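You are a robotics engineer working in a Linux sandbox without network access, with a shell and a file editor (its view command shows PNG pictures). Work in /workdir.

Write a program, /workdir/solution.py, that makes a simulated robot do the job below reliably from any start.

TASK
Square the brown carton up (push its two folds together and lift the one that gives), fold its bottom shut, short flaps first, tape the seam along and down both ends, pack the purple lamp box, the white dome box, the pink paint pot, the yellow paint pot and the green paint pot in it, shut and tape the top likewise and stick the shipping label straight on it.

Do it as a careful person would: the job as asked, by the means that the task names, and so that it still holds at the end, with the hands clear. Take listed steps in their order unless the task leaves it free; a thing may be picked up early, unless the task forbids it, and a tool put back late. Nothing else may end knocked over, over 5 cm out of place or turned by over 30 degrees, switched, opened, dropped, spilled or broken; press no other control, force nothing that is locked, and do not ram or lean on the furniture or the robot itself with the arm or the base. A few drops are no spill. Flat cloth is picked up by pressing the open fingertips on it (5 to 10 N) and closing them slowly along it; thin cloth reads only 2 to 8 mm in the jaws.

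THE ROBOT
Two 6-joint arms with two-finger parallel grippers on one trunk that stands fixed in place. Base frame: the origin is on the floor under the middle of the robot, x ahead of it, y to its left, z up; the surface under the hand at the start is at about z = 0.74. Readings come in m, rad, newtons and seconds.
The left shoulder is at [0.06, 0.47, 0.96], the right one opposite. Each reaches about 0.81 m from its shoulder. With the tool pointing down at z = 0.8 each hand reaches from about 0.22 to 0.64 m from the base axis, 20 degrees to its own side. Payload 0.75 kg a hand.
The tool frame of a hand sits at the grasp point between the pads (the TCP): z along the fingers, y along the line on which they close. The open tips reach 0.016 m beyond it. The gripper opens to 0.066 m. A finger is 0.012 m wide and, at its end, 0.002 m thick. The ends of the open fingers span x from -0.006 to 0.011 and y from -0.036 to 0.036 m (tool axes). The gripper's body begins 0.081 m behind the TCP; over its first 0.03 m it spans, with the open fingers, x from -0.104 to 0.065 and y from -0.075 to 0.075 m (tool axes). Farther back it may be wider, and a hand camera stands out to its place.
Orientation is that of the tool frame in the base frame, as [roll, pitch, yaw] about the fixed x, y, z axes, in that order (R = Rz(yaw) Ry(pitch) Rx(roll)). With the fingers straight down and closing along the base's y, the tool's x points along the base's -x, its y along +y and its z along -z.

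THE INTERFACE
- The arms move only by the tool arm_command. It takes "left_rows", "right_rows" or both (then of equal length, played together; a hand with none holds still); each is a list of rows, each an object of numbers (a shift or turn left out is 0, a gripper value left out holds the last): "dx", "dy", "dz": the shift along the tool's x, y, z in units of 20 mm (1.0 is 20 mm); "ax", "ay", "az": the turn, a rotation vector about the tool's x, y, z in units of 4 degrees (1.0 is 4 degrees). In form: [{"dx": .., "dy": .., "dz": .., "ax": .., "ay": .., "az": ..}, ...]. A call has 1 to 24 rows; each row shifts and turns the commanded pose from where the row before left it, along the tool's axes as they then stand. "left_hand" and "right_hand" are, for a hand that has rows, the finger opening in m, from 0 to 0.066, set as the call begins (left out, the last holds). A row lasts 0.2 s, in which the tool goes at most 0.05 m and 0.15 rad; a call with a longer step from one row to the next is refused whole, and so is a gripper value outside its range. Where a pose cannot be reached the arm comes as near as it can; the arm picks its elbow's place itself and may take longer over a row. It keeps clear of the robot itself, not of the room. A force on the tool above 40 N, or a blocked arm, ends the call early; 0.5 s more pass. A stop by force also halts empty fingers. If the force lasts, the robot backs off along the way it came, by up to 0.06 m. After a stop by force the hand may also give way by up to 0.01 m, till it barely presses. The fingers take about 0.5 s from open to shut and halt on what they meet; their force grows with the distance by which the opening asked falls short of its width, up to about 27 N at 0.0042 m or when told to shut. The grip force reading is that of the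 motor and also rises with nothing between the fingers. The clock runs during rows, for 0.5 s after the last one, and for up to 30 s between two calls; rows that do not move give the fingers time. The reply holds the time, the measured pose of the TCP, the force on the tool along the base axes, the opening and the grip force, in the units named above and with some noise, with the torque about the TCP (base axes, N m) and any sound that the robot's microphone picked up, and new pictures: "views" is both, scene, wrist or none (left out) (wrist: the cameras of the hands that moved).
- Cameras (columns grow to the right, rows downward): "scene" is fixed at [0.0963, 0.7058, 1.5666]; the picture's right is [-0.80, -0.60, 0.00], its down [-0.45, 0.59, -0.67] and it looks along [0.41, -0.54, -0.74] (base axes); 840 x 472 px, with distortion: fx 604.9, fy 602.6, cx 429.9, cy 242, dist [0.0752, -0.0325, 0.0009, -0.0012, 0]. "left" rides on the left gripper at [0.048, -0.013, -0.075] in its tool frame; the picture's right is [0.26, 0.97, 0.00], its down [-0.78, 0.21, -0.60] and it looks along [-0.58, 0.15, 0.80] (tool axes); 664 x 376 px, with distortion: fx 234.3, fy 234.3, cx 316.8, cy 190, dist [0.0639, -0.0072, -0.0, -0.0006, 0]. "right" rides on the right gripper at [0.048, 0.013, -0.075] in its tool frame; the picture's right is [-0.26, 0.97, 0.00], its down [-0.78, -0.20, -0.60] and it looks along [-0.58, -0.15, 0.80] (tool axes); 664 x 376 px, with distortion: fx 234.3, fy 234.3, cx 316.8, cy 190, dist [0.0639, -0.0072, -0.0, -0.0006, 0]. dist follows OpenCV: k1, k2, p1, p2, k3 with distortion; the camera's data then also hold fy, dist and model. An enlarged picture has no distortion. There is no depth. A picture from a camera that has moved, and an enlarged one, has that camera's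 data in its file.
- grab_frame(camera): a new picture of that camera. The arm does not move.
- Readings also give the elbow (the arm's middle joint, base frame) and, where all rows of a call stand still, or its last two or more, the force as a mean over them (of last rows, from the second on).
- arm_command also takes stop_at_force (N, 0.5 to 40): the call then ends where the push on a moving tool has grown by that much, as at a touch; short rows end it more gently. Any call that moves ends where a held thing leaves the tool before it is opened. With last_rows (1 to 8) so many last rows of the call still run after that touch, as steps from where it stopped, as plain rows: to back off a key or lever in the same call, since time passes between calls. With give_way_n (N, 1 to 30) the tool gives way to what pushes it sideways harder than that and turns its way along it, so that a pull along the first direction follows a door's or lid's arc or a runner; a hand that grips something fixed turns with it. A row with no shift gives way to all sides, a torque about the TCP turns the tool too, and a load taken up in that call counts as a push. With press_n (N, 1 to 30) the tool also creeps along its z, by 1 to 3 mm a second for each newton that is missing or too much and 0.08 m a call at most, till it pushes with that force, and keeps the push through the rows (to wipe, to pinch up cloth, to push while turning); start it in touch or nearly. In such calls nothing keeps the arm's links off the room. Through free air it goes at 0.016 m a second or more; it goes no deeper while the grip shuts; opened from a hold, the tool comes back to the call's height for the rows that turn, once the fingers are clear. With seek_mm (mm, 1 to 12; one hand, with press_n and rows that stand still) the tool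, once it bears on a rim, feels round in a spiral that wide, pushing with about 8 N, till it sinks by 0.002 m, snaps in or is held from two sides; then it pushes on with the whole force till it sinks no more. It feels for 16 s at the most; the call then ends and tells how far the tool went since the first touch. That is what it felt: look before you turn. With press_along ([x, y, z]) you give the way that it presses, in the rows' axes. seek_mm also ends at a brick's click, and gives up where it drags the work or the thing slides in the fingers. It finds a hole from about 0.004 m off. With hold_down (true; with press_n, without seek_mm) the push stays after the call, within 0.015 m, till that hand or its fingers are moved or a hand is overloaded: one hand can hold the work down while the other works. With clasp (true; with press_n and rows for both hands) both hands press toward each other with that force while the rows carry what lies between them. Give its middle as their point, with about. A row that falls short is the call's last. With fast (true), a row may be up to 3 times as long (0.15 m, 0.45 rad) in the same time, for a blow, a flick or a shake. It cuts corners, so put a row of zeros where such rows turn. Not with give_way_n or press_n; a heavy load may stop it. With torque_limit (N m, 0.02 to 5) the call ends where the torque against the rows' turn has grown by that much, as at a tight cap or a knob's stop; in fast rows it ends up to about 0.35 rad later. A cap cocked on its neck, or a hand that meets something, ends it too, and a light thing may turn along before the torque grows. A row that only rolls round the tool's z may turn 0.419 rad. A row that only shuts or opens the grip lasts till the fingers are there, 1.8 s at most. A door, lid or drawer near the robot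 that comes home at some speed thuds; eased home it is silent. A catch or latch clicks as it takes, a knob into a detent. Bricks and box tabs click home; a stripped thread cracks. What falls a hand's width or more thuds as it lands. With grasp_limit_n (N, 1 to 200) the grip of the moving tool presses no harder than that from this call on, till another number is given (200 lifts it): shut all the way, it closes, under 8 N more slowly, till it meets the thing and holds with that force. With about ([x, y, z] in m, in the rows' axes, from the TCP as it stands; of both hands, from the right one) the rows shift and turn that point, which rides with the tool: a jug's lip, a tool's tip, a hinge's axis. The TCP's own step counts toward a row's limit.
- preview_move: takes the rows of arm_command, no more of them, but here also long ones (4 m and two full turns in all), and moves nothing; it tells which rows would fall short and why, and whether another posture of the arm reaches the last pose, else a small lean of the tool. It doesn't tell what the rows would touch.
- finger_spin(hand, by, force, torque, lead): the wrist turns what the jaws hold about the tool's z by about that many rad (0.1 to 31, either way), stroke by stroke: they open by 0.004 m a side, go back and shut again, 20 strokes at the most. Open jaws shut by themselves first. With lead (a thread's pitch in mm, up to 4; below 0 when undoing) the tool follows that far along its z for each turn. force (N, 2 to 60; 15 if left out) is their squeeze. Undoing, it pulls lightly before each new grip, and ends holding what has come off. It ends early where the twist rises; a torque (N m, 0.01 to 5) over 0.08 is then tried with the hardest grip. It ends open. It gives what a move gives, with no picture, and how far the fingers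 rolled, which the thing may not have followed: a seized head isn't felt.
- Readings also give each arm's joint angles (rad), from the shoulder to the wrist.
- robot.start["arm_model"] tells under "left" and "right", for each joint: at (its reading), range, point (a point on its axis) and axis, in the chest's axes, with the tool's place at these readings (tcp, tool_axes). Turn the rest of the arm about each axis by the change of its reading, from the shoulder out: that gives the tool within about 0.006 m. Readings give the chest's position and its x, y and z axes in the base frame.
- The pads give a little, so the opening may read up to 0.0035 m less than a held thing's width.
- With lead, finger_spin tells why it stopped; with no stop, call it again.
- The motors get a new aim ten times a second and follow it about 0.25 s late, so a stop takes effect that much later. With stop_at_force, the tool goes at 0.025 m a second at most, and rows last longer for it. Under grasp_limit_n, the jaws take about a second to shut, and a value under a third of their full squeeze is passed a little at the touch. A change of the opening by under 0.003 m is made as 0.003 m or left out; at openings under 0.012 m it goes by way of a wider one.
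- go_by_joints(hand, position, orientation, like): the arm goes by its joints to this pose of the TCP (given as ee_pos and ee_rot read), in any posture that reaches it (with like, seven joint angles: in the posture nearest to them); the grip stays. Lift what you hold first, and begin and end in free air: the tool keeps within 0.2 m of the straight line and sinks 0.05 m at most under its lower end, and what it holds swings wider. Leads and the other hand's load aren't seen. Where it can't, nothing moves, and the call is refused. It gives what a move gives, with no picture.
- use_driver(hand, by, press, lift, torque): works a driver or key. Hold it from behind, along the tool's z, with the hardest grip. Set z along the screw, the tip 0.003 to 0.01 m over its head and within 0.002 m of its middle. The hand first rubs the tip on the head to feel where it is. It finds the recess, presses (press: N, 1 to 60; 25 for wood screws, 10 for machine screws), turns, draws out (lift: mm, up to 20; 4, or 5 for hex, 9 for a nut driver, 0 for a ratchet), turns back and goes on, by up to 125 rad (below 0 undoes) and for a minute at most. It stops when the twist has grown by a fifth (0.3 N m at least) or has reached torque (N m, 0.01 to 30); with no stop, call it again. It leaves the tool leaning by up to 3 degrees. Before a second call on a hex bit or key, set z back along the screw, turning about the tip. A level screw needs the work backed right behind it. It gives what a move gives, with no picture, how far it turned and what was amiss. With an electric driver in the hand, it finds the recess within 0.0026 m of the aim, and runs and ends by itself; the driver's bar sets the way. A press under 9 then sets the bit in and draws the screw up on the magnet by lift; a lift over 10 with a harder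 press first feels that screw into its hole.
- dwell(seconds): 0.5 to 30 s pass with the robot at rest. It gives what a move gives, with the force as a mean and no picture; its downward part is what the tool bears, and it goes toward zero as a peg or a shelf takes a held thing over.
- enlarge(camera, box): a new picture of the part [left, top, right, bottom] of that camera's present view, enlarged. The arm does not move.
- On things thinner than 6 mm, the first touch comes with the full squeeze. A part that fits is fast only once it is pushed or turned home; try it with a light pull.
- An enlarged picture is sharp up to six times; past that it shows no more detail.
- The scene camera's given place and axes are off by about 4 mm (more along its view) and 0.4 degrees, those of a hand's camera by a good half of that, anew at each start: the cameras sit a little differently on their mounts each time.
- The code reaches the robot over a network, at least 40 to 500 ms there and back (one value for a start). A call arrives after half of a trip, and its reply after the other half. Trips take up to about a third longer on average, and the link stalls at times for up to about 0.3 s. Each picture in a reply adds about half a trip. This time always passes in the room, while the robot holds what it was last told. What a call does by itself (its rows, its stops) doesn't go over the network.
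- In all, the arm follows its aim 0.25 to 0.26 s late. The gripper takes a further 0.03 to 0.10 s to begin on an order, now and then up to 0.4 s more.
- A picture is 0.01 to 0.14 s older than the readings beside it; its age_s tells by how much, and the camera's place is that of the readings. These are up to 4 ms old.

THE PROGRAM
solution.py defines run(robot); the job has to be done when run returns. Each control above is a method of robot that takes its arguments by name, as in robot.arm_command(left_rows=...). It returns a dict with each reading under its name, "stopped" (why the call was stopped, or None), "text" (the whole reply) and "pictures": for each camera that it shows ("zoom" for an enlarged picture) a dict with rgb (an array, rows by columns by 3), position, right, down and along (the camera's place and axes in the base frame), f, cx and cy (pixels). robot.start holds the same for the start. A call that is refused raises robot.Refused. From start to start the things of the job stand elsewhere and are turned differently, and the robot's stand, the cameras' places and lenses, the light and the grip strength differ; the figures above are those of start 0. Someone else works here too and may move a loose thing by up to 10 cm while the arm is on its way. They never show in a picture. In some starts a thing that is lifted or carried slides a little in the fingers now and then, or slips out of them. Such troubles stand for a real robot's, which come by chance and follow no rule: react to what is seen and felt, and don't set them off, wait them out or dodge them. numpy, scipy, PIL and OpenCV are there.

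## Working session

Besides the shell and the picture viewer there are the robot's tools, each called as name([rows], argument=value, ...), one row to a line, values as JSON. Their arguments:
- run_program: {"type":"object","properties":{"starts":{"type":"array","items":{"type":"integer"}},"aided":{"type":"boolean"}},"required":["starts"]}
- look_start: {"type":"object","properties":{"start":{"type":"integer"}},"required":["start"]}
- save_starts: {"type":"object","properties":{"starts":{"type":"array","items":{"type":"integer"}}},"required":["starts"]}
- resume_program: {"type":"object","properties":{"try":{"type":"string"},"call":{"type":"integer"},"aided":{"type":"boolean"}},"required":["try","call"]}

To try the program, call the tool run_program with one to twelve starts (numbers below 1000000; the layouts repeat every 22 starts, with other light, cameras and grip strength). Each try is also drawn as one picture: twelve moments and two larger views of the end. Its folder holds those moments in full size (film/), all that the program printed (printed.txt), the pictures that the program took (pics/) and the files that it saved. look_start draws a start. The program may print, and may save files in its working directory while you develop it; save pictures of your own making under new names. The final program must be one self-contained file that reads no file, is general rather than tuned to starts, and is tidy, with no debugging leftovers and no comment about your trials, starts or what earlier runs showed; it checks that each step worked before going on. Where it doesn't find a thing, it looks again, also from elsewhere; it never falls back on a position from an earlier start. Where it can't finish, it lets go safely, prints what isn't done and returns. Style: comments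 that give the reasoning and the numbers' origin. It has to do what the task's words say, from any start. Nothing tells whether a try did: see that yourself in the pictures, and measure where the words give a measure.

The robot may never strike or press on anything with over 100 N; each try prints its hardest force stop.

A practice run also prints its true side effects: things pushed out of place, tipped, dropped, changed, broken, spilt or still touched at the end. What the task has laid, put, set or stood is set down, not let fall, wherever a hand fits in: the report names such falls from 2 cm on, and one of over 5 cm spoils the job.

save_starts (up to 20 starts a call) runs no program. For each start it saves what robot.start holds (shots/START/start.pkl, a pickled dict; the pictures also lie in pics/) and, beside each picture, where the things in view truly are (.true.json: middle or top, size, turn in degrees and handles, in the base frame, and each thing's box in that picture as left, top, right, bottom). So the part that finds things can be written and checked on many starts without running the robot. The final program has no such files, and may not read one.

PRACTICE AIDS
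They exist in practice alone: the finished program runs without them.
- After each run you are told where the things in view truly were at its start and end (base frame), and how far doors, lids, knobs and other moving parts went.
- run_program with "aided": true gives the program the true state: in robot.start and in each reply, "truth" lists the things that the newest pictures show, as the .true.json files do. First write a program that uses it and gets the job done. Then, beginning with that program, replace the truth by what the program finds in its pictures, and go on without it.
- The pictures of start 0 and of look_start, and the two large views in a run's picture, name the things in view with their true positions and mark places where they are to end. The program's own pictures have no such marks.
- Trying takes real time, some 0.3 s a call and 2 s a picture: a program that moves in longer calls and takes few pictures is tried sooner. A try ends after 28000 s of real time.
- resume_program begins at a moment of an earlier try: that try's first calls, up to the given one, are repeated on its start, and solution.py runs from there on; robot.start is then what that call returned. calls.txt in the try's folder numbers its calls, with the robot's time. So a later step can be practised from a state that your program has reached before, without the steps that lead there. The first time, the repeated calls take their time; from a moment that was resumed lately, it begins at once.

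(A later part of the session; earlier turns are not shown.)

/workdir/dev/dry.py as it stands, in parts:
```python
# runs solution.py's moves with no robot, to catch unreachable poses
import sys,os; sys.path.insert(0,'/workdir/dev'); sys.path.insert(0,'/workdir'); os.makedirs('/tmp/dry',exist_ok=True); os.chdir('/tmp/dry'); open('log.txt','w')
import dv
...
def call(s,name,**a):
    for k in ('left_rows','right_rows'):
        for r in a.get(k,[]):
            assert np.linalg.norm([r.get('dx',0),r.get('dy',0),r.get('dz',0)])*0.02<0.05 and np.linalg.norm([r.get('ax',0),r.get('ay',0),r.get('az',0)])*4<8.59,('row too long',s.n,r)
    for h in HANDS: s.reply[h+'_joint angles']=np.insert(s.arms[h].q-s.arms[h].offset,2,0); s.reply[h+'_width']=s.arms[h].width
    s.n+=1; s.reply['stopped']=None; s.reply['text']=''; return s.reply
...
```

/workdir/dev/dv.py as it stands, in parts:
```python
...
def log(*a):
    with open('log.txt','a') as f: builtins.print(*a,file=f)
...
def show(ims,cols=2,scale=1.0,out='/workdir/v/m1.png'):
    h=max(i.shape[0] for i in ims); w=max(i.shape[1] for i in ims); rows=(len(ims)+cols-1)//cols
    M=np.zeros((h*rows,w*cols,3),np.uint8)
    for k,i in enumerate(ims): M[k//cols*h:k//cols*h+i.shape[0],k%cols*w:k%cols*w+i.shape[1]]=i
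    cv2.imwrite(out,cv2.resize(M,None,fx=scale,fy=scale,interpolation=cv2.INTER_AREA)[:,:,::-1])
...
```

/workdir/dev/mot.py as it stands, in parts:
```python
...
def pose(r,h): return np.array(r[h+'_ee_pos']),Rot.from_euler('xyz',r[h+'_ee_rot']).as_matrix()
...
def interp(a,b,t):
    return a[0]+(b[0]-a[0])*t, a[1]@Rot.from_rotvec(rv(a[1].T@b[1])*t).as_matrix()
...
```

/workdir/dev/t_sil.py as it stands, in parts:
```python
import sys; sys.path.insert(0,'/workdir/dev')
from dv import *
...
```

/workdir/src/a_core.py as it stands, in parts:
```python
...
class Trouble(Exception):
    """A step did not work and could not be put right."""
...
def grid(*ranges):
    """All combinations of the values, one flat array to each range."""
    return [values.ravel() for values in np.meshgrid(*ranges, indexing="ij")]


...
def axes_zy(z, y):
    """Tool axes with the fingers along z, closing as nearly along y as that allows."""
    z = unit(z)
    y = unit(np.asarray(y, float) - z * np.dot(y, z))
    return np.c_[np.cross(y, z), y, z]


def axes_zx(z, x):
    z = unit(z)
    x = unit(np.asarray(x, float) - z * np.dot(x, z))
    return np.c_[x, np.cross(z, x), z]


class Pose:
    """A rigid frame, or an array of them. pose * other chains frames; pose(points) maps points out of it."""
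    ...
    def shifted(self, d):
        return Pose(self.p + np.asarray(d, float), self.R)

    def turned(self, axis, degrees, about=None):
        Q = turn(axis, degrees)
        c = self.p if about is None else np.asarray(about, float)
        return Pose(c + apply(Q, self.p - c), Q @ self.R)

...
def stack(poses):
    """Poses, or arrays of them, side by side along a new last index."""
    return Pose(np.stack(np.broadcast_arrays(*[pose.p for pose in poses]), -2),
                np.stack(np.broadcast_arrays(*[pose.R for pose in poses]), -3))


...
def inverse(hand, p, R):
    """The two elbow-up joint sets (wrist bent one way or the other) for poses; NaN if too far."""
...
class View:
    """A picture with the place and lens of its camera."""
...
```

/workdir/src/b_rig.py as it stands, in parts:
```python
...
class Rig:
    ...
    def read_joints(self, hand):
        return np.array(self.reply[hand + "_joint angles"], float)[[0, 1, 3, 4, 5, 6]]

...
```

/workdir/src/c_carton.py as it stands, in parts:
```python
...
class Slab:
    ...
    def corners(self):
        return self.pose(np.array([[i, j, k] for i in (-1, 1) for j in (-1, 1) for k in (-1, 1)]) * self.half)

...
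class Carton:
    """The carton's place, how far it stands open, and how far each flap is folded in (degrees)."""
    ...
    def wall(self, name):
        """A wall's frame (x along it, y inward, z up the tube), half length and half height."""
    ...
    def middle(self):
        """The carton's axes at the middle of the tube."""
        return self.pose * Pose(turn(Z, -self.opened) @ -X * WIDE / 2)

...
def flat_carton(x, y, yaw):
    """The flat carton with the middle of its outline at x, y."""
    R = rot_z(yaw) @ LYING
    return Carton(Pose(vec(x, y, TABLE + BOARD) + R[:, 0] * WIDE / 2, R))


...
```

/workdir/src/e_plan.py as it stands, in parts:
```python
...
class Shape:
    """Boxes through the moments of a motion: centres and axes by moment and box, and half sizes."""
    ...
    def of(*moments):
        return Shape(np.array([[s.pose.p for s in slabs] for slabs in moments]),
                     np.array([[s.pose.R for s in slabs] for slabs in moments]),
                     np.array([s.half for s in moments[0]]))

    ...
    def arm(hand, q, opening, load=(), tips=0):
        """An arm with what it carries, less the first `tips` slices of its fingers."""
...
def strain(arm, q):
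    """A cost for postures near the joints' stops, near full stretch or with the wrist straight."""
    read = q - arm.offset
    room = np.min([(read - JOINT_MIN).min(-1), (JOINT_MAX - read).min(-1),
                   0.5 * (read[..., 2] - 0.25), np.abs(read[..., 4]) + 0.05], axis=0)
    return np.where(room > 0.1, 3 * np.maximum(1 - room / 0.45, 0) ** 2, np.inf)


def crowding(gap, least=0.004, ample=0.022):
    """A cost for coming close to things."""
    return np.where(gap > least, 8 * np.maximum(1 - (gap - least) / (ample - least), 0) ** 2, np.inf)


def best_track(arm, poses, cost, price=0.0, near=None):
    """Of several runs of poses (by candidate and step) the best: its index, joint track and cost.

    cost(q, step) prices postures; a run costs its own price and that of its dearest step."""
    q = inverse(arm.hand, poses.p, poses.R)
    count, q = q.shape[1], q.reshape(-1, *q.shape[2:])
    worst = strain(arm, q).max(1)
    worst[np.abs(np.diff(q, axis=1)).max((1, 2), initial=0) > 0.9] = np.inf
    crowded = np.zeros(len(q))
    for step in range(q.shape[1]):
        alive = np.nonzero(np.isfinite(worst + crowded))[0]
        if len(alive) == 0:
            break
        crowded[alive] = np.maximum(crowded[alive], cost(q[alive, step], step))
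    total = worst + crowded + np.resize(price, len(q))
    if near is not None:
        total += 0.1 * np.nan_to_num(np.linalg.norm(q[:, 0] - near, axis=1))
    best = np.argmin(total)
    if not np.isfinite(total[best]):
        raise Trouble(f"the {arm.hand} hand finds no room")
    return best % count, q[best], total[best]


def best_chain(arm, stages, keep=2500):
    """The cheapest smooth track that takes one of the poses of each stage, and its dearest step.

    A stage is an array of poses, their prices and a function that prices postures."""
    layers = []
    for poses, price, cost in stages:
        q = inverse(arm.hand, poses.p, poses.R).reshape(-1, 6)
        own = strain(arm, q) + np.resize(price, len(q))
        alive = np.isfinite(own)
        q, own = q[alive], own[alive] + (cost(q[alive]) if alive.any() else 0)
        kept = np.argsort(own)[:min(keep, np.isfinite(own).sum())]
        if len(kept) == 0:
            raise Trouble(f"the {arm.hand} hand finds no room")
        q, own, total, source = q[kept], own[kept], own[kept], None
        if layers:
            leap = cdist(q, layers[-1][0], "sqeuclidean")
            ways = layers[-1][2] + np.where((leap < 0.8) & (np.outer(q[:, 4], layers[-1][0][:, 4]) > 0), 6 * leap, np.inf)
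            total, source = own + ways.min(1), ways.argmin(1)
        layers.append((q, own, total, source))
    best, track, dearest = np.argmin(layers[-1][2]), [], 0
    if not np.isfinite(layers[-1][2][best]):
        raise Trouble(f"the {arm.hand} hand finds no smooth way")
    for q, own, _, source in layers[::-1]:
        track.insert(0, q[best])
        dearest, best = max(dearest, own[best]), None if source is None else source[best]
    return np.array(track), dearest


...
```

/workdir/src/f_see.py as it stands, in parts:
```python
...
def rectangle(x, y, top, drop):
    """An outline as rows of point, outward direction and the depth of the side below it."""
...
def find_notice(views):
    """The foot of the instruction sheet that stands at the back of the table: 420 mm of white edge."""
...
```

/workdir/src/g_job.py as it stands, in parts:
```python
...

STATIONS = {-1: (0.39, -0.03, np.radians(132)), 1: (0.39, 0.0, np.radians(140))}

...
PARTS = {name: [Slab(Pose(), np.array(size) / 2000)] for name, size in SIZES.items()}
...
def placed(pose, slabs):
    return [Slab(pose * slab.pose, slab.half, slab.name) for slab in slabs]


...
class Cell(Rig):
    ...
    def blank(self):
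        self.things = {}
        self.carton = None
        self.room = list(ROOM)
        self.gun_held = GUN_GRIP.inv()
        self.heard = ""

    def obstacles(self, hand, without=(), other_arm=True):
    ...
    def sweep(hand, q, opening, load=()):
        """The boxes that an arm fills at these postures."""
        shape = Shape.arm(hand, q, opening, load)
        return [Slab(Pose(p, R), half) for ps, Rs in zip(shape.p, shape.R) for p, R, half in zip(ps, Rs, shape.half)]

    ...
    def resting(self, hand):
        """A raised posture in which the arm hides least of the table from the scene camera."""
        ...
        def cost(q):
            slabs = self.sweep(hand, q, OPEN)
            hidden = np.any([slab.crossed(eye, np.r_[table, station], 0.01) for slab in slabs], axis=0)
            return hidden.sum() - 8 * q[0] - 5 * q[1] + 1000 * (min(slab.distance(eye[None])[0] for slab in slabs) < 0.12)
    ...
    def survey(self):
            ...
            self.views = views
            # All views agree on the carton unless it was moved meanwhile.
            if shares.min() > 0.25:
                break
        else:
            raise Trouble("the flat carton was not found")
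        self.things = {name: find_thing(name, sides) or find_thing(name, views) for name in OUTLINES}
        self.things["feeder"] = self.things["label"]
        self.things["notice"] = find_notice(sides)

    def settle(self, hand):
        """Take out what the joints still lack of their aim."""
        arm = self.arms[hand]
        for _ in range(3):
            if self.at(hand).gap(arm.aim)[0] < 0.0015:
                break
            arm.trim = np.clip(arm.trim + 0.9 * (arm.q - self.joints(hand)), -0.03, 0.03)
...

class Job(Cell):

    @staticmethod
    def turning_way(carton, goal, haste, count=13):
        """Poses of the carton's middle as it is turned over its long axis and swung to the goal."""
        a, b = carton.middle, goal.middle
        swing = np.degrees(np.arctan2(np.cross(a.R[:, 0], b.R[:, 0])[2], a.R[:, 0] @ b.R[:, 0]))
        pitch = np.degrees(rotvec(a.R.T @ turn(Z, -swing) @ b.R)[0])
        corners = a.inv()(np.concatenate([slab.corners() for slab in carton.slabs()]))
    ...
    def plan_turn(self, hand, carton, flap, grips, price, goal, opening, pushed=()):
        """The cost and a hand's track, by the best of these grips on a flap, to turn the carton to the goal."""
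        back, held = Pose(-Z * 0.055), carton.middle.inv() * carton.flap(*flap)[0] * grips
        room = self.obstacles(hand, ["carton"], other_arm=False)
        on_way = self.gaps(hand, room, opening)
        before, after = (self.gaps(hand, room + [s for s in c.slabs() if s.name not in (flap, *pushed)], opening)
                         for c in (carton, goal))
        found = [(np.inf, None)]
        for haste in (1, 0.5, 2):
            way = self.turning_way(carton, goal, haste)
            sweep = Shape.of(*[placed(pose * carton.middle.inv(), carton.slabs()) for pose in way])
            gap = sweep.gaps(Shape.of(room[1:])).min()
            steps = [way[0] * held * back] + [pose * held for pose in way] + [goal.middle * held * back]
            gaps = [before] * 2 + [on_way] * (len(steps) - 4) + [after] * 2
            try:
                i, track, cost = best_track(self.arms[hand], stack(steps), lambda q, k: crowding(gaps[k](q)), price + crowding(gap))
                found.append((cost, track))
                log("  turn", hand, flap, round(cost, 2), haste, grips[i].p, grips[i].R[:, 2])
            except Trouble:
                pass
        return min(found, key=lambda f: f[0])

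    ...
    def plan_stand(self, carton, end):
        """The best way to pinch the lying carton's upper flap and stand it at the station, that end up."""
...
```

```bash
cd /workdir && cat > dev/sim.py <<'E'
# the job with no robot: arms go where they are told, things are where they are believed
import sys,os; sys.path.insert(0,'/workdir/dev'); os.makedirs('/tmp/dry',exist_ok=True); os.chdir('/tmp/dry')
import dv
from dv import *
LAY=pickle.load(open('/workdir/st/layouts.pkl','rb'))
class Sim(DevRig):
    def __init__(s,k):
        L=LAY[k]; s.T={}; s.n=0; s.rows=0; s.arms={h:Arm(h) for h in HANDS}; s.left,s.right=s.arms['left'],s.arms['right']
        s.scene=View({**L['eye'],'rgb':np.zeros((472,840,3),np.uint8)}); s.scene_fix=Pose(); s.blank(); s.reply={'clock':0}
        s.rests={h:s.resting(h) for h in HANDS}
        for h,a in s.arms.items(): a.q=s.rests[h]; a.sent=a.aim; a.width=OPEN
        s.call('x'); s.things={n:Pose(*p) for n,p in L['things'].items()}; s.carton=flat_carton(*L['flat']); s.bound_table()
    def call(s,name,**a):
        for h in HANDS:
            s.reply[h+'_joint angles']=np.insert(s.arms[h].q,2,0); s.reply[h+'_width']=s.arms[h].width
        s.rows+=len(a.get('left_rows',a.get('right_rows',[]))); s.n+=1; s.reply.update(stopped=None,text=''); s.heard+='rip snap'; return s.reply
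    def note(s,*a): pass
    def save(s,*a): pass
    def see_carton(s,*a,**k): return False
    def see_thing(s,*a,**k): return False
    def look(s,*a,**k): pass
dv.snap=dv.roll=lambda *a,**k:None
def plot(g,extra=(),txt=''):
    im=np.full((300,520,3),255,np.uint8); P=lambda p:(int((0.7-p[1])*370),int((0.9-p[0])*370))
    for x in np.arange(0.2,0.81,0.1): cv2.line(im,P((x,-0.7)),P((x,0.7)),(225,225,225),1)
    for y in np.arange(-0.6,0.61,0.1): cv2.line(im,P((0.1,y)),P((0.9,y)),(225,225,225) if abs(y)>.01 else (150,150,150),1)
    cv2.line(im,P((g.edge,-0.7)),P((g.edge,0.7)),(255,150,150),1)
    def draw(slabs,col):
        for b in slabs: cv2.polylines(im,[cv2.convexHull(np.array([P(c) for c in b.corners()]))],True,col,1)
    for slabs,col in extra: draw(slabs,col)
    C={'pink':(255,100,160),'yellow':(220,190,0),'green':(0,150,0),'lamp':(130,0,200),'dome':(0,150,200),'gun':(255,0,0)}
    for n,p in g.things.items(): draw(placed(p,PARTS[n]),C.get(n,(0,0,0)))
    draw(g.carton.slabs(),(170,120,60)); cv2.putText(im,txt,(5,20),0,0.55,(0,0,0),1); cv2.rectangle(im,(0,0),(519,299),(0,0,0)); return im
E
python3 - <<'E'
s=open('/workdir/src/g_job.py').read()
a=s.index("class Job(Cell):")
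cell,job=s[:a],s[a:]
cell=cell.replace('''        self.things["notice"] = find_notice(sides)
''','''        self.things["notice"] = find_notice(sides)
        self.bound_table()

    def bound_table(self):
        """The table reaches at least as far toward the robot as the things that stand on it."""
        feet = [slab for name in (*ITEMS, "feeder") for slab in placed(self.things[name], PARTS[name])]
        self.edge = min([slab.corners()[:, 0].min() for slab in feet] + [slab.corners()[:, 0].min() + 0.015 for slab in self.carton.slabs()])
''').replace("STATIONS = {",'ITEMS = ("lamp", "dome", "pink", "yellow", "green")\nSTATIONS = {')
open('/workdir/src/g_cell.py','w').write(cell.rstrip()+'\n')
open('/workdir/src/p_job.py','w').write('\n\n'+job.replace("class Job(Cell):","class Job(Squaring):"))
import os; os.remove('/workdir/src/g_job.py')
E
cat > src/i_square.py <<'E'


# ----------------------------------------------------------------- squaring
# The flat carton stands open by only 2 degrees, which leaves a push on its folds a lever of
# 3.5 mm, and that only if each fingertip bears with an edge, level with the crease, and the finger
# leans away above it. The left fold's crease is 4 mm over the table, the right one's 10 mm.

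TOE, HEEL = vec(-0.0023, 0, 0.016), vec(0.0092, 0, 0.016)     # the corners of the shut fingertips
PAD = vec(0.0035, -OPEN / 2, 0.016)                           # the edge of one open finger's pad
OVERBENT = 135                    # the creases' stop; they keep all but about 42 degrees of a bend that is held


def on_folds(frame, angle, share):
    """The carton's frame and both tools' poses once it stands open by this angle.

    The left fold makes this share of the way that the two folds come together."""
    a = np.radians(angle)
    frame = frame * Pose(np.multiply.outer(share, X) * -WIDE * (np.cos(np.radians(FLAT)) - max(np.cos(a), 0)))
    # With its heel on the table the left tip's toe meets the crease; it leans further to keep off the rising wall.
    left = np.radians(np.interp(angle, (FLAT, 21, 65, 90), (24, 27, 38, 48)))
    R = axes_zx((-np.sin(left), -np.cos(left), 0), X)
    toe = vec(LONG / 2 + BOARD * np.sin(a), (HEEL - TOE)[0] * np.sin(left) - BOARD, 0)
    right = np.radians(np.interp(angle, (FLAT, 60, 88, 100), (20, 44, 44, 35)))
    S = axes_zy((np.sin(right), -np.cos(right), 0), X)
    crease = vec(-LONG / 2 - WIDE * np.cos(a), WIDE * np.sin(a), 0)
    return frame, frame * Pose(toe - R @ TOE, R), frame * Pose(crease - S @ PAD, S)


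class Squaring(Cell):

    def plan_squaring(self, may_slide=True):
        """Where the flat carton should lie, the left fold's share, and each arm's track."""
        carton, fixed = self.carton, self.obstacles("left", ("carton", *ITEMS), other_arm=False)[1:]
        dx, dy, share = grid(*[np.arange(-7, 8) * 0.02 if may_slide else [0.0]] * 2, [0.1, 0.4, 0.7, 1.0])
        shift = np.c_[dx, dy, 0 * dx]
        frames = carton.pose.shifted(shift)
        stages = [on_folds(frames, angle, share) for angle in (carton.opened, 35, 65, 90, OVERBENT)]
        tube = stages[3][0](Y * WIDE / 2)
        price = 1.5 * shift.any(1) + 6 * np.hypot(dx, dy) + ((tube[:, 0] - 0.46) / 0.06) ** 2 + (tube[:, 1] / 0.06) ** 2
        price[tube[:, 0] < self.edge + 0.1] = np.inf

        def carton_gaps(poses, angle):
            local = Shape.of(Carton(Pose(), angle).slabs())
            return Shape(poses[:, None](local.p), poses.R[:, None] @ local.R, local.half).gaps(Shape.of(fixed))
        now = carton_gaps(frames[:1].shifted(-shift[0]), carton.opened)[0]
        price += crowding(carton_gaps(carton.pose.shifted(shift / 2), carton.opened), min(now, 0.01) - 0.003, 0.011)
        for (frame, _, _), angle in zip(stages[::2], (carton.opened, 65, OVERBENT)):
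            price += crowding(carton_gaps(frame, angle), 0.002, 0.015)
        tracks = {}
        for k, (hand, opening, count) in enumerate((("left", 0, 4), ("right", OPEN, 5)), 1):
            ready = stages[0][k].shifted(-SENSE[hand] * 0.012 * carton.pose.R[:, 0])
            gaps = self.gaps(hand, fixed, opening)
            tracks[hand], cost = all_tracks(self.arms[hand], stack([ready.shifted(Z * 0.06), ready] + [stage[k] for stage in stages[1:count]]),
                                            lambda q, step: crowding(gaps(q), 0.005, 0.02), price)
            price = cost
        best = np.argmin(price)
        if not np.isfinite(price[best]):
            raise Trouble("there is no room to square the carton")
        log("squaring", shift[best], share[best], tube[best], price[best])
        return shift[best], share[best], {hand: track[best] for hand, track in tracks.items()}
E
python3 - <<'E'
s=open('/workdir/src/e_plan.py').read()
a=s.index("def best_track("); b=s.index("def best_chain(")
s=s[:a]+'''def all_tracks(arm, poses, cost, price=0.0, near=None):
    """For each run of poses (by candidate and step) its joint track and its cost.

    cost(q, step) prices postures; a run costs its own price and that of its dearest step."""
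    q = inverse(arm.hand, poses.p, poses.R)
    count, q = q.shape[1], q.reshape(-1, *q.shape[2:])
    total = strain(arm, q).max(1) + np.resize(price, len(q))
    total[np.abs(np.diff(q, axis=1)).max((1, 2), initial=0) > 0.9] = np.inf
    if near is not None:
        total += 0.1 * np.nan_to_num(np.linalg.norm(q[:, 0] - near, axis=1))
    crowded = np.zeros(len(q))
    for step in range(q.shape[1]):
        alive = np.nonzero(np.isfinite(total + crowded))[0]
        if len(alive):
            crowded[alive] = np.maximum(crowded[alive], cost(q[alive, step], step))
    # Each run was tried with the wrist bent either way.
    better = np.argmin((total + crowded).reshape(2, count), 0) * count + np.arange(count)
    return q[better], (total + crowded)[better]


def best_track(arm, poses, cost, price=0.0, near=None):
    """The index, joint track and cost of the cheapest of these runs."""
    tracks, costs = all_tracks(arm, poses, cost, price, near)
    best = np.argmin(costs)
    if not np.isfinite(costs[best]):
        raise Trouble(f"the {arm.hand} hand finds no room")
    return best, tracks[best], costs[best]


'''+s[b:]
open('/workdir/src/e_plan.py','w').write(s)
E
cat > dev/t_sq.py <<'E'
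from sim import *
ims=[]
for k in range(20):
    g=Sim(k); t0=time.time(); old=g.carton
    try: shift,share,tr=g.plan_squaring()
    except Trouble as e: print(k,e); ims.append(plot(g,txt=str(k))); continue
    t1=time.time()-t0
    flat=Carton(old.pose.shifted(shift)); g.carton=Carton(on_folds(flat.pose,90,share)[0],90)
    for n in ITEMS: g.things.pop(n)
    c=g.plan_stand(g.carton,-1)
    print(k,shift[:2],share,np.round(g.carton.middle.p[:2],2),'edge',round(g.edge,3),'stand',round(c[0],2),c[2],f'{t1:.1f}s',open('log.txt').read().split('squaring')[-1].split('\n')[0].split()[-1][:4])
    ims.append(plot(g,[(old.slabs(),(220,220,220)),(flat.slabs(),(240,200,150)),(g.sweep('left',tr['left'][[1,-1]],0),(150,150,255)),(g.sweep('right',tr['right'][[1]],OPEN),(150,220,150))],str(k)))
show(ims,4,0.8)
E
python3 dev/t_sq.py
```

```text
0 [-0.04 -0.06] 0.4 [ 0.42 -0.07] edge 0.305 stand 6.37 left 0.2s 3.67
1 [0. 0.] 0.4 [0.46 0.  ] edge 0.256 stand 2.81 left 0.3s 0.61
2 [0.02 0.04] 0.4 [ 0.4  -0.01] edge 0.232 stand 6.1 left 0.2s 2.80
3 [0. 0.] 0.4 [ 0.47 -0.06] edge 0.323 stand 1.27 left 0.2s 1.87
4 [-0.02 -0.04] 0.1 [ 0.43 -0.06] edge 0.271 stand 4.73 left 0.2s 3.43
5 there is no room to square the carton
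6 [0. 0.] 0.1 [ 0.46 -0.03] edge 0.324 stand 2.42 left 0.2s 0.28
7 [ 0.   -0.04] 0.7 [0.44 0.  ] edge 0.299 stand 6.32 left 0.2s 1.88
8 [-0.02  0.  ] 0.7 [ 0.39 -0.05] edge 0.261 stand 6.22 left 0.2s 3.71
9 [-0.08 -0.06] 0.1 [ 0.39 -0.1 ] edge 0.283 stand 6.49 left 0.2s 6.36
10 [-0.04 -0.04] 0.1 [ 0.44 -0.02] edge 0.334 stand 6.17 left 0.2s 2.65
11 [-0.04 -0.02] 0.4 [ 0.44 -0.  ] edge 0.283 stand 6.12 left 0.2s 1.88
12 [0. 0.] 0.1 [ 0.41 -0.06] edge 0.252 stand 6.44 left 0.2s 2.01
13 [-0.02 -0.04] 0.4 [ 0.41 -0.02] edge 0.241 stand 6.12 left 0.2s 2.60
14 [-0.02  0.02] 0.1 [ 0.45 -0.01] edge 0.313 stand 6.33 left 0.2s 1.92
15 [-0.1  -0.02] 0.4 [ 0.42 -0.09] edge 0.283 stand 6.49 left 0.2s 7.55
16 [0.02 0.02] 0.7 [ 0.44 -0.  ] edge 0.264 stand 6.13 left 0.2s 2.05
17 [ 0.   -0.06] 0.1 [ 0.43 -0.  ] edge 0.224 stand 4.13 left 0.2s 2.83
18 [-0.04 -0.02] 0.4 [ 0.44 -0.  ] edge 0.298 stand 6.12 left 0.2s 1.88
19 [0. 0.] 0.7 [ 0.45 -0.01] edge 0.275 stand 6.2 left 0.3s 0.29
```

View /workdir/v/m1.png

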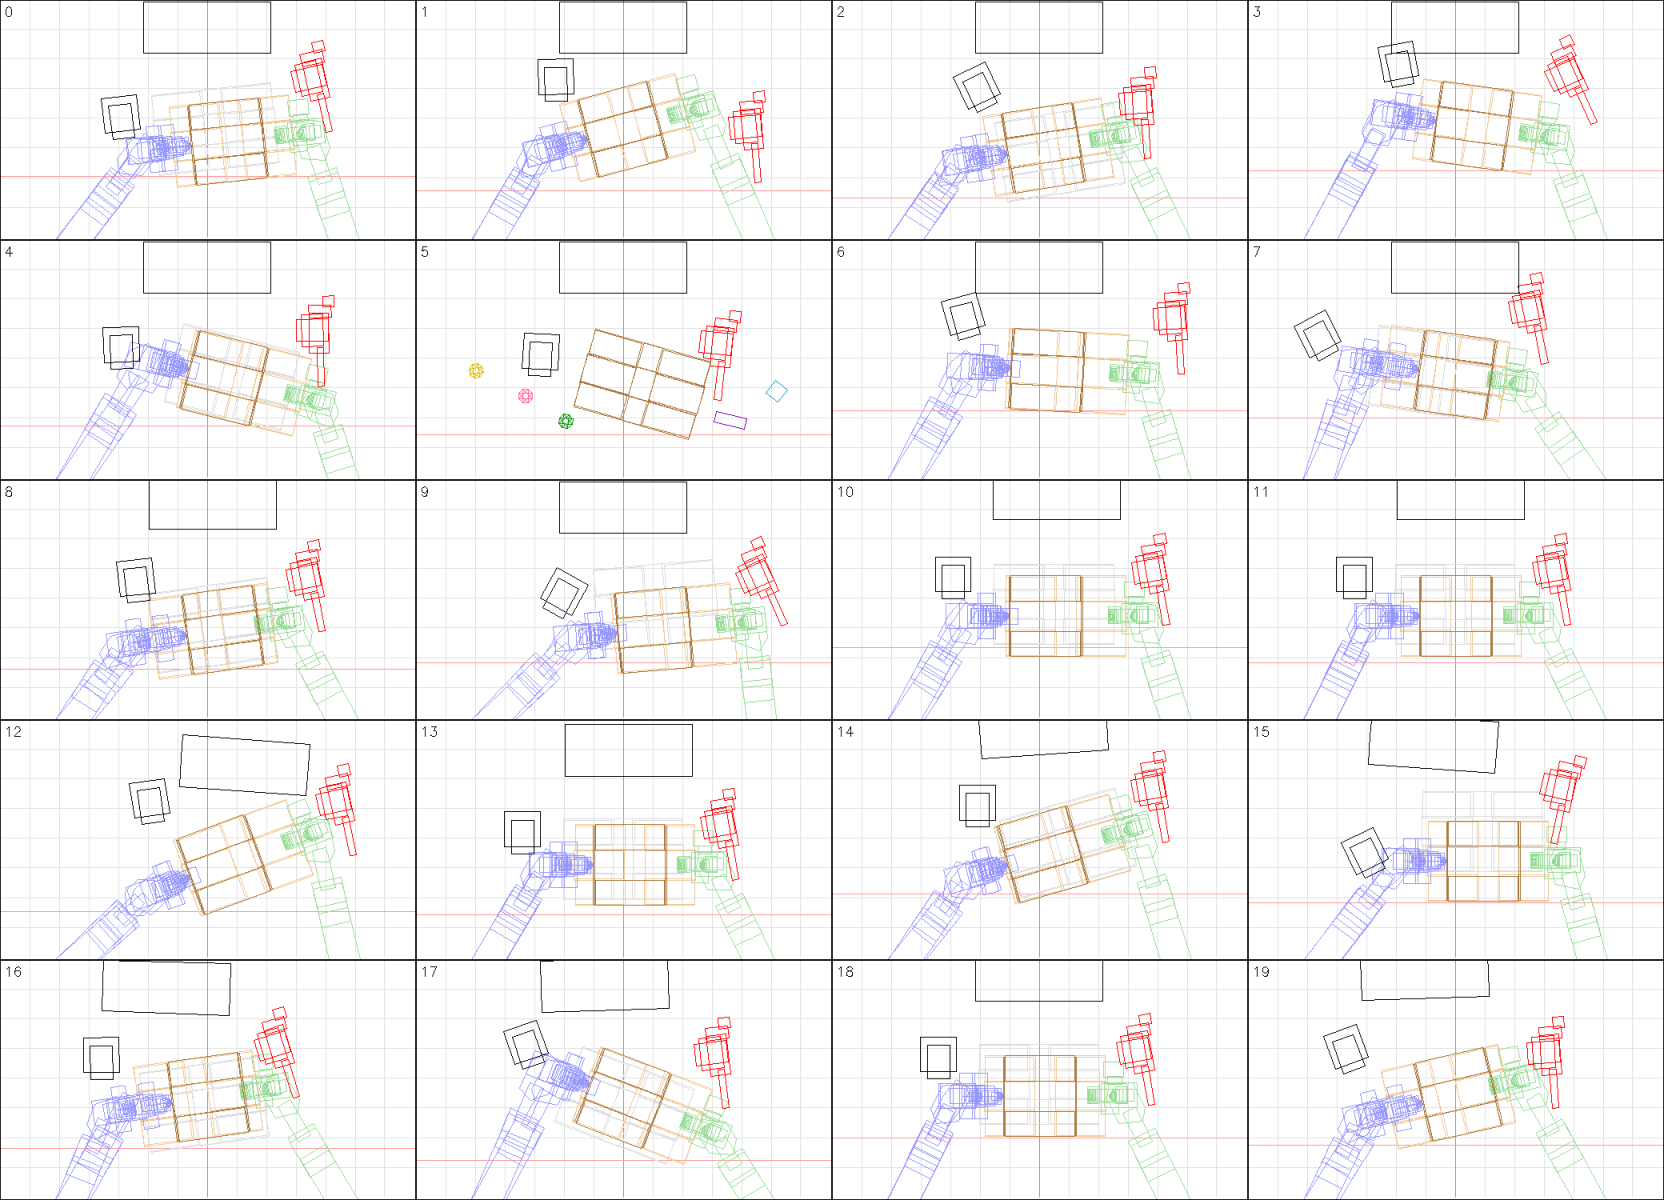

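```bash
cd /workdir && python3 - <<'E'
s=open('src/i_square.py').read()
s=s.replace('''def on_folds(frame, angle, share):
    """The carton's frame and both tools' poses once it stands open by this angle.

    The left fold makes this share of the way that the two folds come together."""''','''def on_folds(frame, angle, share, along):
    """The carton's frame and both tools' poses once it stands open by this angle.

    The left fold makes `share` of the way by which the folds come together, and the
    fingers meet them `along` from their middle."""''')
s=s.replace("    return frame, frame * Pose(toe - R @ TOE, R), frame * Pose(crease - S @ PAD, S)","    line = frame * Pose(np.multiply.outer(along, Z))\n    return frame, line * Pose(toe - R @ TOE, R), line * Pose(crease - S @ PAD, S)")
s=s.replace("dx, dy, share = grid(*[np.arange(-7, 8) * 0.02 if may_slide else [0.0]] * 2, [0.1, 0.4, 0.7, 1.0])","dx, dy, share, along = grid(*[np.arange(-10, 11) * 0.0125 if may_slide else [0.0]] * 2, [0.1, 0.4, 0.7, 1.0], [0, -0.018, -0.035])")
s=s.replace("on_folds(frames, angle, share) for","on_folds(frames, angle, share, along) for")
s=s.replace("price = 1.5 * shift.any(1) + 6 * np.hypot(dx, dy) + ((tube[:, 0] - 0.46) / 0.06) ** 2 + (tube[:, 1] / 0.06) ** 2","price = shift.any(1) + 6 * np.hypot(dx, dy) - 25 * along + ((tube[:, 0] - 0.48) / 0.06) ** 2 + (tube[:, 1] / 0.07) ** 2")
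s=s.replace("tube[best], price[best])","along[best], tube[best], price[best])").replace("return shift[best], share[best], {","return shift[best], (share[best], along[best]), {")
open('src/i_square.py','w').write(s)
s=open('dev/t_sq.py').read().replace("90,share)","90,*share)").replace("shift[:2],share,","shift[:2],np.array(share),")
open('dev/t_sq.py','w').write(s)
E
python3 dev/t_sq.py; cat > /tmp/t.py <<'E'
import sys; sys.path.insert(0,'/workdir/dev')
from sim import *
g=Sim(11)
for n in ITEMS: g.things.pop(n)
for x in (0.40,0.44,0.48):
    g.carton=Carton(Pose((x,0,0.744),LYING),90)
    cost,tr,hand,goal=g.plan_stand(g.carton,-1); room=g.obstacles(hand,['carton'],other_arm=False)
    print(x,hand,round(cost,2),np.round(strain(g.arms[hand],tr),1),np.round(g.gaps(hand,room,0.04)(tr)*1000),np.round(g.gaps(hand,room[1:2],0.04)(tr)*1000),np.round(g.gaps(hand,room[:1],0.04)(tr)*1000),sep='\n'); print(open('log.txt').read().splitlines()[-6:])
E
python3 /tmp/t.py
```

```text
0 [-0.025 -0.05 ] [ 0.4   -0.018] [ 0.44 -0.06] edge 0.305 stand 6.36 left 1.3s 3.02
1 [0. 0.] [0.4 0. ] [0.46 0.  ] edge 0.256 stand 2.81 left 1.8s 0.68
2 [0.025 0.075] [0.7 0. ] [ 0.41 -0.03] edge 0.232 stand 6.18 left 1.1s 2.87
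3 [0. 0.] [0.4 0. ] [ 0.47 -0.06] edge 0.323 stand 1.27 left 1.1s 1.59
4 [-0.025  -0.0375] [0.1 0. ] [ 0.43 -0.06] edge 0.271 stand 6.89 left 1.0s 3.16
5 there is no room to square the carton
6 [0. 0.] [0.1 0. ] [ 0.46 -0.03] edge 0.324 stand 2.42 left 1.0s 0.35
7 [0. 0.] [ 1.    -0.018] [ 0.44 -0.01] edge 0.299 stand 6.33 left 1.5s 0.99
8 [-0.025   0.0125] [0.7 0. ] [ 0.39 -0.04] edge 0.261 stand 6.16 left 1.1s 3.82
9 [-0.05   -0.0625] [ 0.1   -0.018] [ 0.42 -0.11] edge 0.283 stand 6.66 left 1.0s 5.16
10 [-0.025  -0.0375] [ 0.1   -0.018] [ 0.45 -0.02] edge 0.334 stand 1.78 left 1.1s 2.00
11 [-0.0125 -0.0375] [0.4 0. ] [ 0.47 -0.02] edge 0.283 stand 1.95 left 1.4s 1.60
12 [0.0125 0.0875] [0.4 0. ] [ 0.44 -0.02] edge 0.252 stand 6.29 left 1.0s 2.35
13 [ 0.0125 -0.0375] [ 0.4   -0.018] [ 0.44 -0.02] edge 0.241 stand 5.97 left 1.4s 2.32
14 [-0.025   0.0125] [0.1 0. ] [ 0.44 -0.02] edge 0.313 stand 6.26 left 1.2s 1.76
15 [-0.1    -0.0125] [ 0.4   -0.035] [ 0.42 -0.09] edge 0.283 stand 6.43 left 1.3s 5.11
16 [0.025 0.025] [0.7 0. ] [0.44 0.  ] edge 0.264 stand 6.12 left 1.3s 1.70
17 [0. 0.] [ 0.4   -0.035] [0.41 0.01] edge 0.224 stand 6.86 left 0.9s 2.41
18 [-0.0125 -0.0375] [0.4 0. ] [ 0.47 -0.02] edge 0.298 stand 1.95 left 1.2s 1.60
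19 [0. 0.] [0.7 0. ] [ 0.45 -0.01] edge 0.275 stand 6.2 left 1.4s 0.55
0.4
left
6.07
[0.  0.  0.  0.  0.  0.  0.  0.  0.  0.  0.  0.1 0.  0.  0.  0.  0. ]
[ 7.  7. 27. 40. 40. 40. 40. 40. 40. 40. 40. 40. 40. 40. 40. 40. 40.]
[ 7.  7. 27. 40. 40. 40. 40. 40. 40. 40. 40. 40. 40. 40. 40. 40. 40.]
[40. 40. 40. 40. 40. 40. 40. 40. 40. 40. 40. 40. 40. 40. 40. 40. 40.]
["  turn left ('back', -1) 6.31 1 [ 0.0068 -0.      0.0721] [-0.6428  0.     -0.766 ]", "  turn left ('back', -1) 6.5 0.5 [ 0.0068 -0.      0.0721] [-0.6428  0.     -0.766 ]", "  turn left ('back', -1) 6.2 2 [ 0.0068 -0.      0.0721] [-0.6428  0.     -0.766 ]", "  turn left ('back', -1) 6.1 1 [ 0.0068 -0.      0.0721] [-0.6428  0.     -0.766 ]", "  turn left ('back', -1) 6.26 0.5 [ 0.0068 -0.      0.0721] [-0.6428  0.     -0.766 ]", "  turn left ('back', -1) 6.07 2 [ 0.0068 -0.      0.0721] [-0.6428  0.     -0.766 ]"]
0.44
left
6.12
[0.  0.  0.  0.  0.  0.  0.  0.  0.  0.  0.1 0.1 0.  0.  0.  0.  0. ]
[ 7. 29. 29. 40. 40. 40. 40. 40. 40. 40. 40. 40. 40. 40. 40. 40. 40.]
[ 7. 29. 29. 40. 40. 40. 40. 40. 40. 40. 40. 40. 40. 40. 40. 40. 40.]
[40. 40. 40. 40. 40. 40. 40. 40. 40. 40. 40. 40. 40. 40. 40. 40. 40.]
["  turn left ('back', -1) 6.1 1 [ 0.0068 -0.      0.0721] [-0.6428  0.     -0.766 ]", "  turn left ('back', -1) 6.26 0.5 [ 0.0068 -0.      0.0721] [-0.6428  0.     -0.766 ]", "  turn left ('back', -1) 6.07 2 [ 0.0068 -0.      0.0721] [-0.6428  0.     -0.766 ]", "  turn left ('back', -1) 6.18 1 [ 0.0068 -0.      0.0721] [-0.6428  0.     -0.766 ]", "  turn left ('back', -1) 6.29 0.5 [ 0.0068 -0.      0.0721] [-0.6428  0.     -0.766 ]", "  turn left ('back', -1) 6.12 2 [ 0.0068 -0.      0.0721] [-0.6428  0.     -0.766 ]"]
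0.48
left
1.02
[0.  0.  0.  0.  0.  0.  0.  0.  0.  0.  0.2 0.2 0.1 0.  0.  0.  0. ]
[27. 40. 40. 40. 40. 40. 40. 40. 40. 40. 40. 40. 40. 40. 40. 40. 40.]
[27. 40. 40. 40. 40. 40. 40. 40. 40. 40. 40. 40. 40. 40. 40. 40. 40.]
[40. 40. 40. 40. 40. 40. 40. 40. 40. 40. 40. 40. 40. 40. 40. 40. 40.]
["  turn left ('back', -1) 6.18 1 [ 0.0068 -0.      0.0721] [-0.6428  0.     -0.766 ]", "  turn left ('back', -1) 6.29 0.5 [ 0.0068 -0.      0.0721] [-0.6428  0.     -0.766 ]", "  turn left ('back', -1) 6.12 2 [ 0.0068 -0.      0.0721] [-0.6428  0.     -0.766 ]", "  turn left ('back', -1) 1.12 1 [ 0.0068 -0.      0.0721] [-0.6428  0.     -0.766 ]", "  turn left ('back', -1) 1.26 0.5 [ 0.0068 -0.      0.0721] [-0.6428  0.     -0.766 ]", "  turn left ('back', -1) 1.02 2 [ 0.0068 -0.      0.0721] [-0.6428  0.     -0.766 ]"]
```

```bash
cd /workdir && python3 - <<'E'
s=open('src/i_square.py').read()
s=s.replace('''def on_folds(frame, angle, share, along):
    """The carton's frame and both tools' poses once it stands open by this angle.

    The left fold makes `share` of the way by which the folds come together, and the
    fingers meet them `along` from their middle."""''','''def on_folds(frame, angle, share):
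    """The carton's frame and both tools' poses once it stands open by this angle.

    The left fold makes `share` of the way by which the two folds come together."""''')
s=s.replace("    line = frame * Pose(np.multiply.outer(along, Z))\n    return frame, line * Pose(toe - R @ TOE, R), line * Pose(crease - S @ PAD, S)","    return frame, frame * Pose(toe - R @ TOE, R), frame * Pose(crease - S @ PAD, S)")
a=s.index("class Squaring")
s=s[:a]+'''class Squaring(Cell):

    def plan_squaring(self, may_slide=True):
        """The carton's frame on its way to a place with room, the left fold's share, and each arm's track."""
        carton, fixed = self.carton, self.obstacles("left", ("carton", *ITEMS), other_arm=False)[1:]
        shifts, turns = (np.arange(-8, 9) * 0.015, np.arange(-4, 5) * 7.0) if may_slide else ([0.0], [0.0])
        dx, dy, yaw, share = grid(shifts, shifts, turns, [0.1, 0.4, 0.7, 1.0])
        ways = stack([carton.pose.turned(Z, yaw * t, carton.middle.p).shifted(np.c_[dx, dy, 0 * dx] * t) for t in np.linspace(0, 1, 5)])
        tube = on_folds(ways[:, -1], 90, share)[0]
        middle = tube(Y * WIDE / 2)
        # Standing it up is easiest from about 0.48 m straight ahead.
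        price = (((middle[:, 0] - 0.48) / 0.05) ** 2 + (middle[:, 1] / 0.07) ** 2 + (tube.R[:, 0, 0] / 0.4) ** 2
                 + 5 * np.hypot(dx, dy) + np.abs(yaw) / 50 + np.any([dx, dy, yaw], 0))
        kept = np.argsort(price + 100 * (middle[:, 0] < self.edge + 0.1))[:3000]
        ways, share, price = ways[kept], share[kept], price[kept]
        angles = (carton.opened, 35, 65, 90, OVERBENT)
        stages = [on_folds(ways[:, -1], angle, share) for angle in angles]

        def carton_gaps(poses, angle):
            local = Shape.of(Carton(Pose(), angle).slabs())
            return Shape(poses[:, None](local.p), poses.R[:, None] @ local.R, local.half).gaps(Shape.of(fixed), 0.02)
        # It may lie against a neighbour at first, but must not come any nearer to one.
        sliding = [carton_gaps(ways[:, step], carton.opened) for step in range(5)]
        price += crowding(np.min(sliding, 0), min(sliding[0][0], 0.01) - 0.002, min(sliding[0][0], 0.015))
        price += crowding(np.min([carton_gaps(stage[0], angle) for stage, angle in zip(stages[2:], angles[2:])], 0), 0.002, 0.015)
        tracks = {}
        for k, (hand, opening, count) in enumerate((("left", 0, 4), ("right", OPEN, 5)), 1):
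            ready = stages[0][k].shifted(-SENSE[hand] * 0.012 * stages[0][0].R[..., 0])
            gaps = self.gaps(hand, fixed, opening)
            tracks[hand], price = all_tracks(self.arms[hand], stack([ready.shifted(Z * 0.06), ready] + [stage[k] for stage in stages[1:count]]),
                                             lambda q, step: crowding(gaps(q), 0.005, 0.02), price)
        best = np.argmin(price)
        if not np.isfinite(price[best]):
            raise Trouble("there is no room to square the carton")
        log("squaring", dx[kept[best]], dy[kept[best]], yaw[kept[best]], share[best], price[best])
        return ways[best], share[best], {hand: track[best] for hand, track in tracks.items()}
'''
open('src/i_square.py','w').write(s)
s=open('dev/t_sq.py').read().replace("90,*share)","90,share)").replace("shift,share,tr=","way,share,tr=").replace("flat=Carton(old.pose.shifted(shift))","flat=Carton(way[-1])").replace("shift[:2],np.array(share),","").replace(".split()[-1][:4]","")
open('dev/t_sq.py','w').write(s)
s=open('src/p_job.py').read().replace("back, held = Pose(-Z * 0.055)","back, held = Pose(-Z * 0.048)")
open('src/p_job.py','w').write(s)
E
python3 dev/t_sq.py
```

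```text
0 [ 0.46 -0.07] edge 0.305 stand 2.16 left 0.9s  0.0 -0.06 7.0 0.4 2.9133101189464194
1 [0.46 0.  ] edge 0.256 stand 1.53 left 1.0s  0.0 0.0 0.0 0.4 1.139299955200693
2 [ 0.44 -0.03] edge 0.232 stand 6.29 left 0.8s  0.045 0.075 7.0 0.7 3.100085424452231
3 [ 0.46 -0.01] edge 0.323 stand 2.24 left 1.0s  -0.015 0.0 7.0 0.1 1.5034220554814206
4 [ 0.42 -0.04] edge 0.271 stand 6.21 left 0.8s  -0.015 0.03 21.0 0.4 3.4384481070643433
5 there is no room to square the carton
6 [ 0.46 -0.03] edge 0.324 stand 1.37 left 1.1s  0.0 0.0 0.0 0.1 0.42293182404773
7 [ 0.46 -0.01] edge 0.299 stand 1.3 left 1.3s  0.015 0.0 7.0 1.0 1.4355970339516475
8 [ 0.41 -0.05] edge 0.261 stand 6.27 left 0.6s  0.0 0.0 0.0 0.7 3.2878133359501476
9 [ 0.41 -0.1 ] edge 0.283 stand 6.58 left 0.6s  -0.06 -0.06 0.0 0.1 7.712821898977359
10 [ 0.45 -0.05] edge 0.334 stand 1.63 left 0.7s  -0.03 -0.015 0.0 0.4 2.0396761514431794
11 [ 0.46 -0.03] edge 0.283 stand 1.2 left 0.8s  -0.015 -0.045 0.0 0.4 1.543357399845671
12 [ 0.45 -0.03] edge 0.252 stand 6.29 left 0.9s  0.015 0.075 -7.0 0.4 2.5224496008618695
13 [ 0.43 -0.03] edge 0.241 stand 6.16 left 0.9s  0.0 -0.045 0.0 0.4 2.956995371679136
14 [ 0.45 -0.03] edge 0.313 stand 6.35 left 0.7s  -0.015 0.0 0.0 0.1 2.4460581906353616
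15 [ 0.47 -0.05] edge 0.283 stand 1.19 left 1.4s  -0.06 -0.03 -7.0 0.1 2.67934121680118
16 [ 0.42 -0.02] edge 0.264 stand 6.15 left 0.8s  0.0 0.0 0.0 0.7 1.8466514085218115
17 [ 0.45 -0.  ] edge 0.224 stand 2.01 left 0.8s  0.045 -0.015 21.0 0.4 1.9848348829395817
18 [ 0.46 -0.03] edge 0.298 stand 1.2 left 1.0s  -0.015 -0.045 0.0 0.4 1.543357399845671
19 [ 0.45 -0.01] edge 0.275 stand 6.2 left 1.3s  0.0 0.0 0.0 0.7 1.0118432424239474
```

```bash
cd /workdir && python3 - <<'E'
s=open('src/i_square.py').read()
s=s.replace('''        kept = np.argsort(price + 100 * (middle[:, 0] < self.edge + 0.1))[:3000]
        ways, share, price = ways[kept], share[kept], price[kept]
''','''        price[middle[:, 0] < self.edge + 0.1] = np.inf
''').replace('log("squaring", dx[kept[best]], dy[kept[best]], yaw[kept[best]],','log("squaring", dx[best], dy[best], yaw[best],')
open('src/i_square.py','w').write(s)
E
python3 dev/t_sq.py
```

```text
0 [ 0.46 -0.07] edge 0.305 stand 2.16 left 2.8s  0.0 -0.06 7.0 0.4 2.9133101189464194
1 [0.46 0.  ] edge 0.256 stand 1.53 left 3.5s  0.0 0.0 0.0 0.4 1.139299955200693
2 [ 0.44 -0.03] edge 0.232 stand 6.29 left 2.8s  0.045 0.075 7.0 0.7 3.100085424452231
3 [ 0.46 -0.01] edge 0.323 stand 2.24 left 2.9s  -0.015 0.0 7.0 0.1 1.5034220554814206
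4 [ 0.42 -0.04] edge 0.271 stand 6.21 left 2.7s  -0.015 0.03 21.0 0.4 3.4384481070643433
5 [ 0.37 -0.05] edge 0.241 stand 6.37 left 2.9s  -0.045 0.045 21.0 0.7 7.670479300501092
6 [ 0.46 -0.03] edge 0.324 stand 1.37 left 2.4s  0.0 0.0 0.0 0.1 0.42293182404773
7 [ 0.46 -0.01] edge 0.299 stand 1.3 left 2.8s  0.015 0.0 7.0 1.0 1.4355970339516475
8 [ 0.41 -0.05] edge 0.261 stand 6.27 left 2.7s  0.0 0.0 0.0 0.7 3.2878133359501476
9 [ 0.4  -0.09] edge 0.283 stand 6.4 left 2.6s  -0.075 -0.045 0.0 0.1 6.226215938614068
10 [ 0.45 -0.05] edge 0.334 stand 1.63 left 2.3s  -0.03 -0.015 0.0 0.4 2.0396761514431794
11 [ 0.46 -0.03] edge 0.283 stand 1.2 left 2.7s  -0.015 -0.045 0.0 0.4 1.543357399845671
12 [ 0.45 -0.03] edge 0.252 stand 6.29 left 2.9s  0.015 0.075 -7.0 0.4 2.5224496008618695
13 [ 0.43 -0.03] edge 0.241 stand 6.16 left 2.5s  0.0 -0.045 0.0 0.4 2.956995371679136
14 [ 0.45 -0.03] edge 0.313 stand 6.35 left 2.6s  -0.015 0.0 0.0 0.1 2.4460581906353616
15 [ 0.47 -0.05] edge 0.283 stand 1.19 left 3.6s  -0.06 -0.03 -7.0 0.1 2.67934121680118
16 [ 0.42 -0.02] edge 0.264 stand 6.15 left 2.5s  0.0 0.0 0.0 0.7 1.8466514085218115
17 [ 0.45 -0.  ] edge 0.224 stand 2.01 left 2.7s  0.045 -0.015 21.0 0.4 1.9848348829395817
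18 [ 0.46 -0.03] edge 0.298 stand 1.2 left 2.8s  -0.015 -0.045 0.0 0.4 1.543357399845671
19 [ 0.45 -0.01] edge 0.275 stand 6.2 left 3.0s  0.0 0.0 0.0 0.7 1.0118432424239474
```

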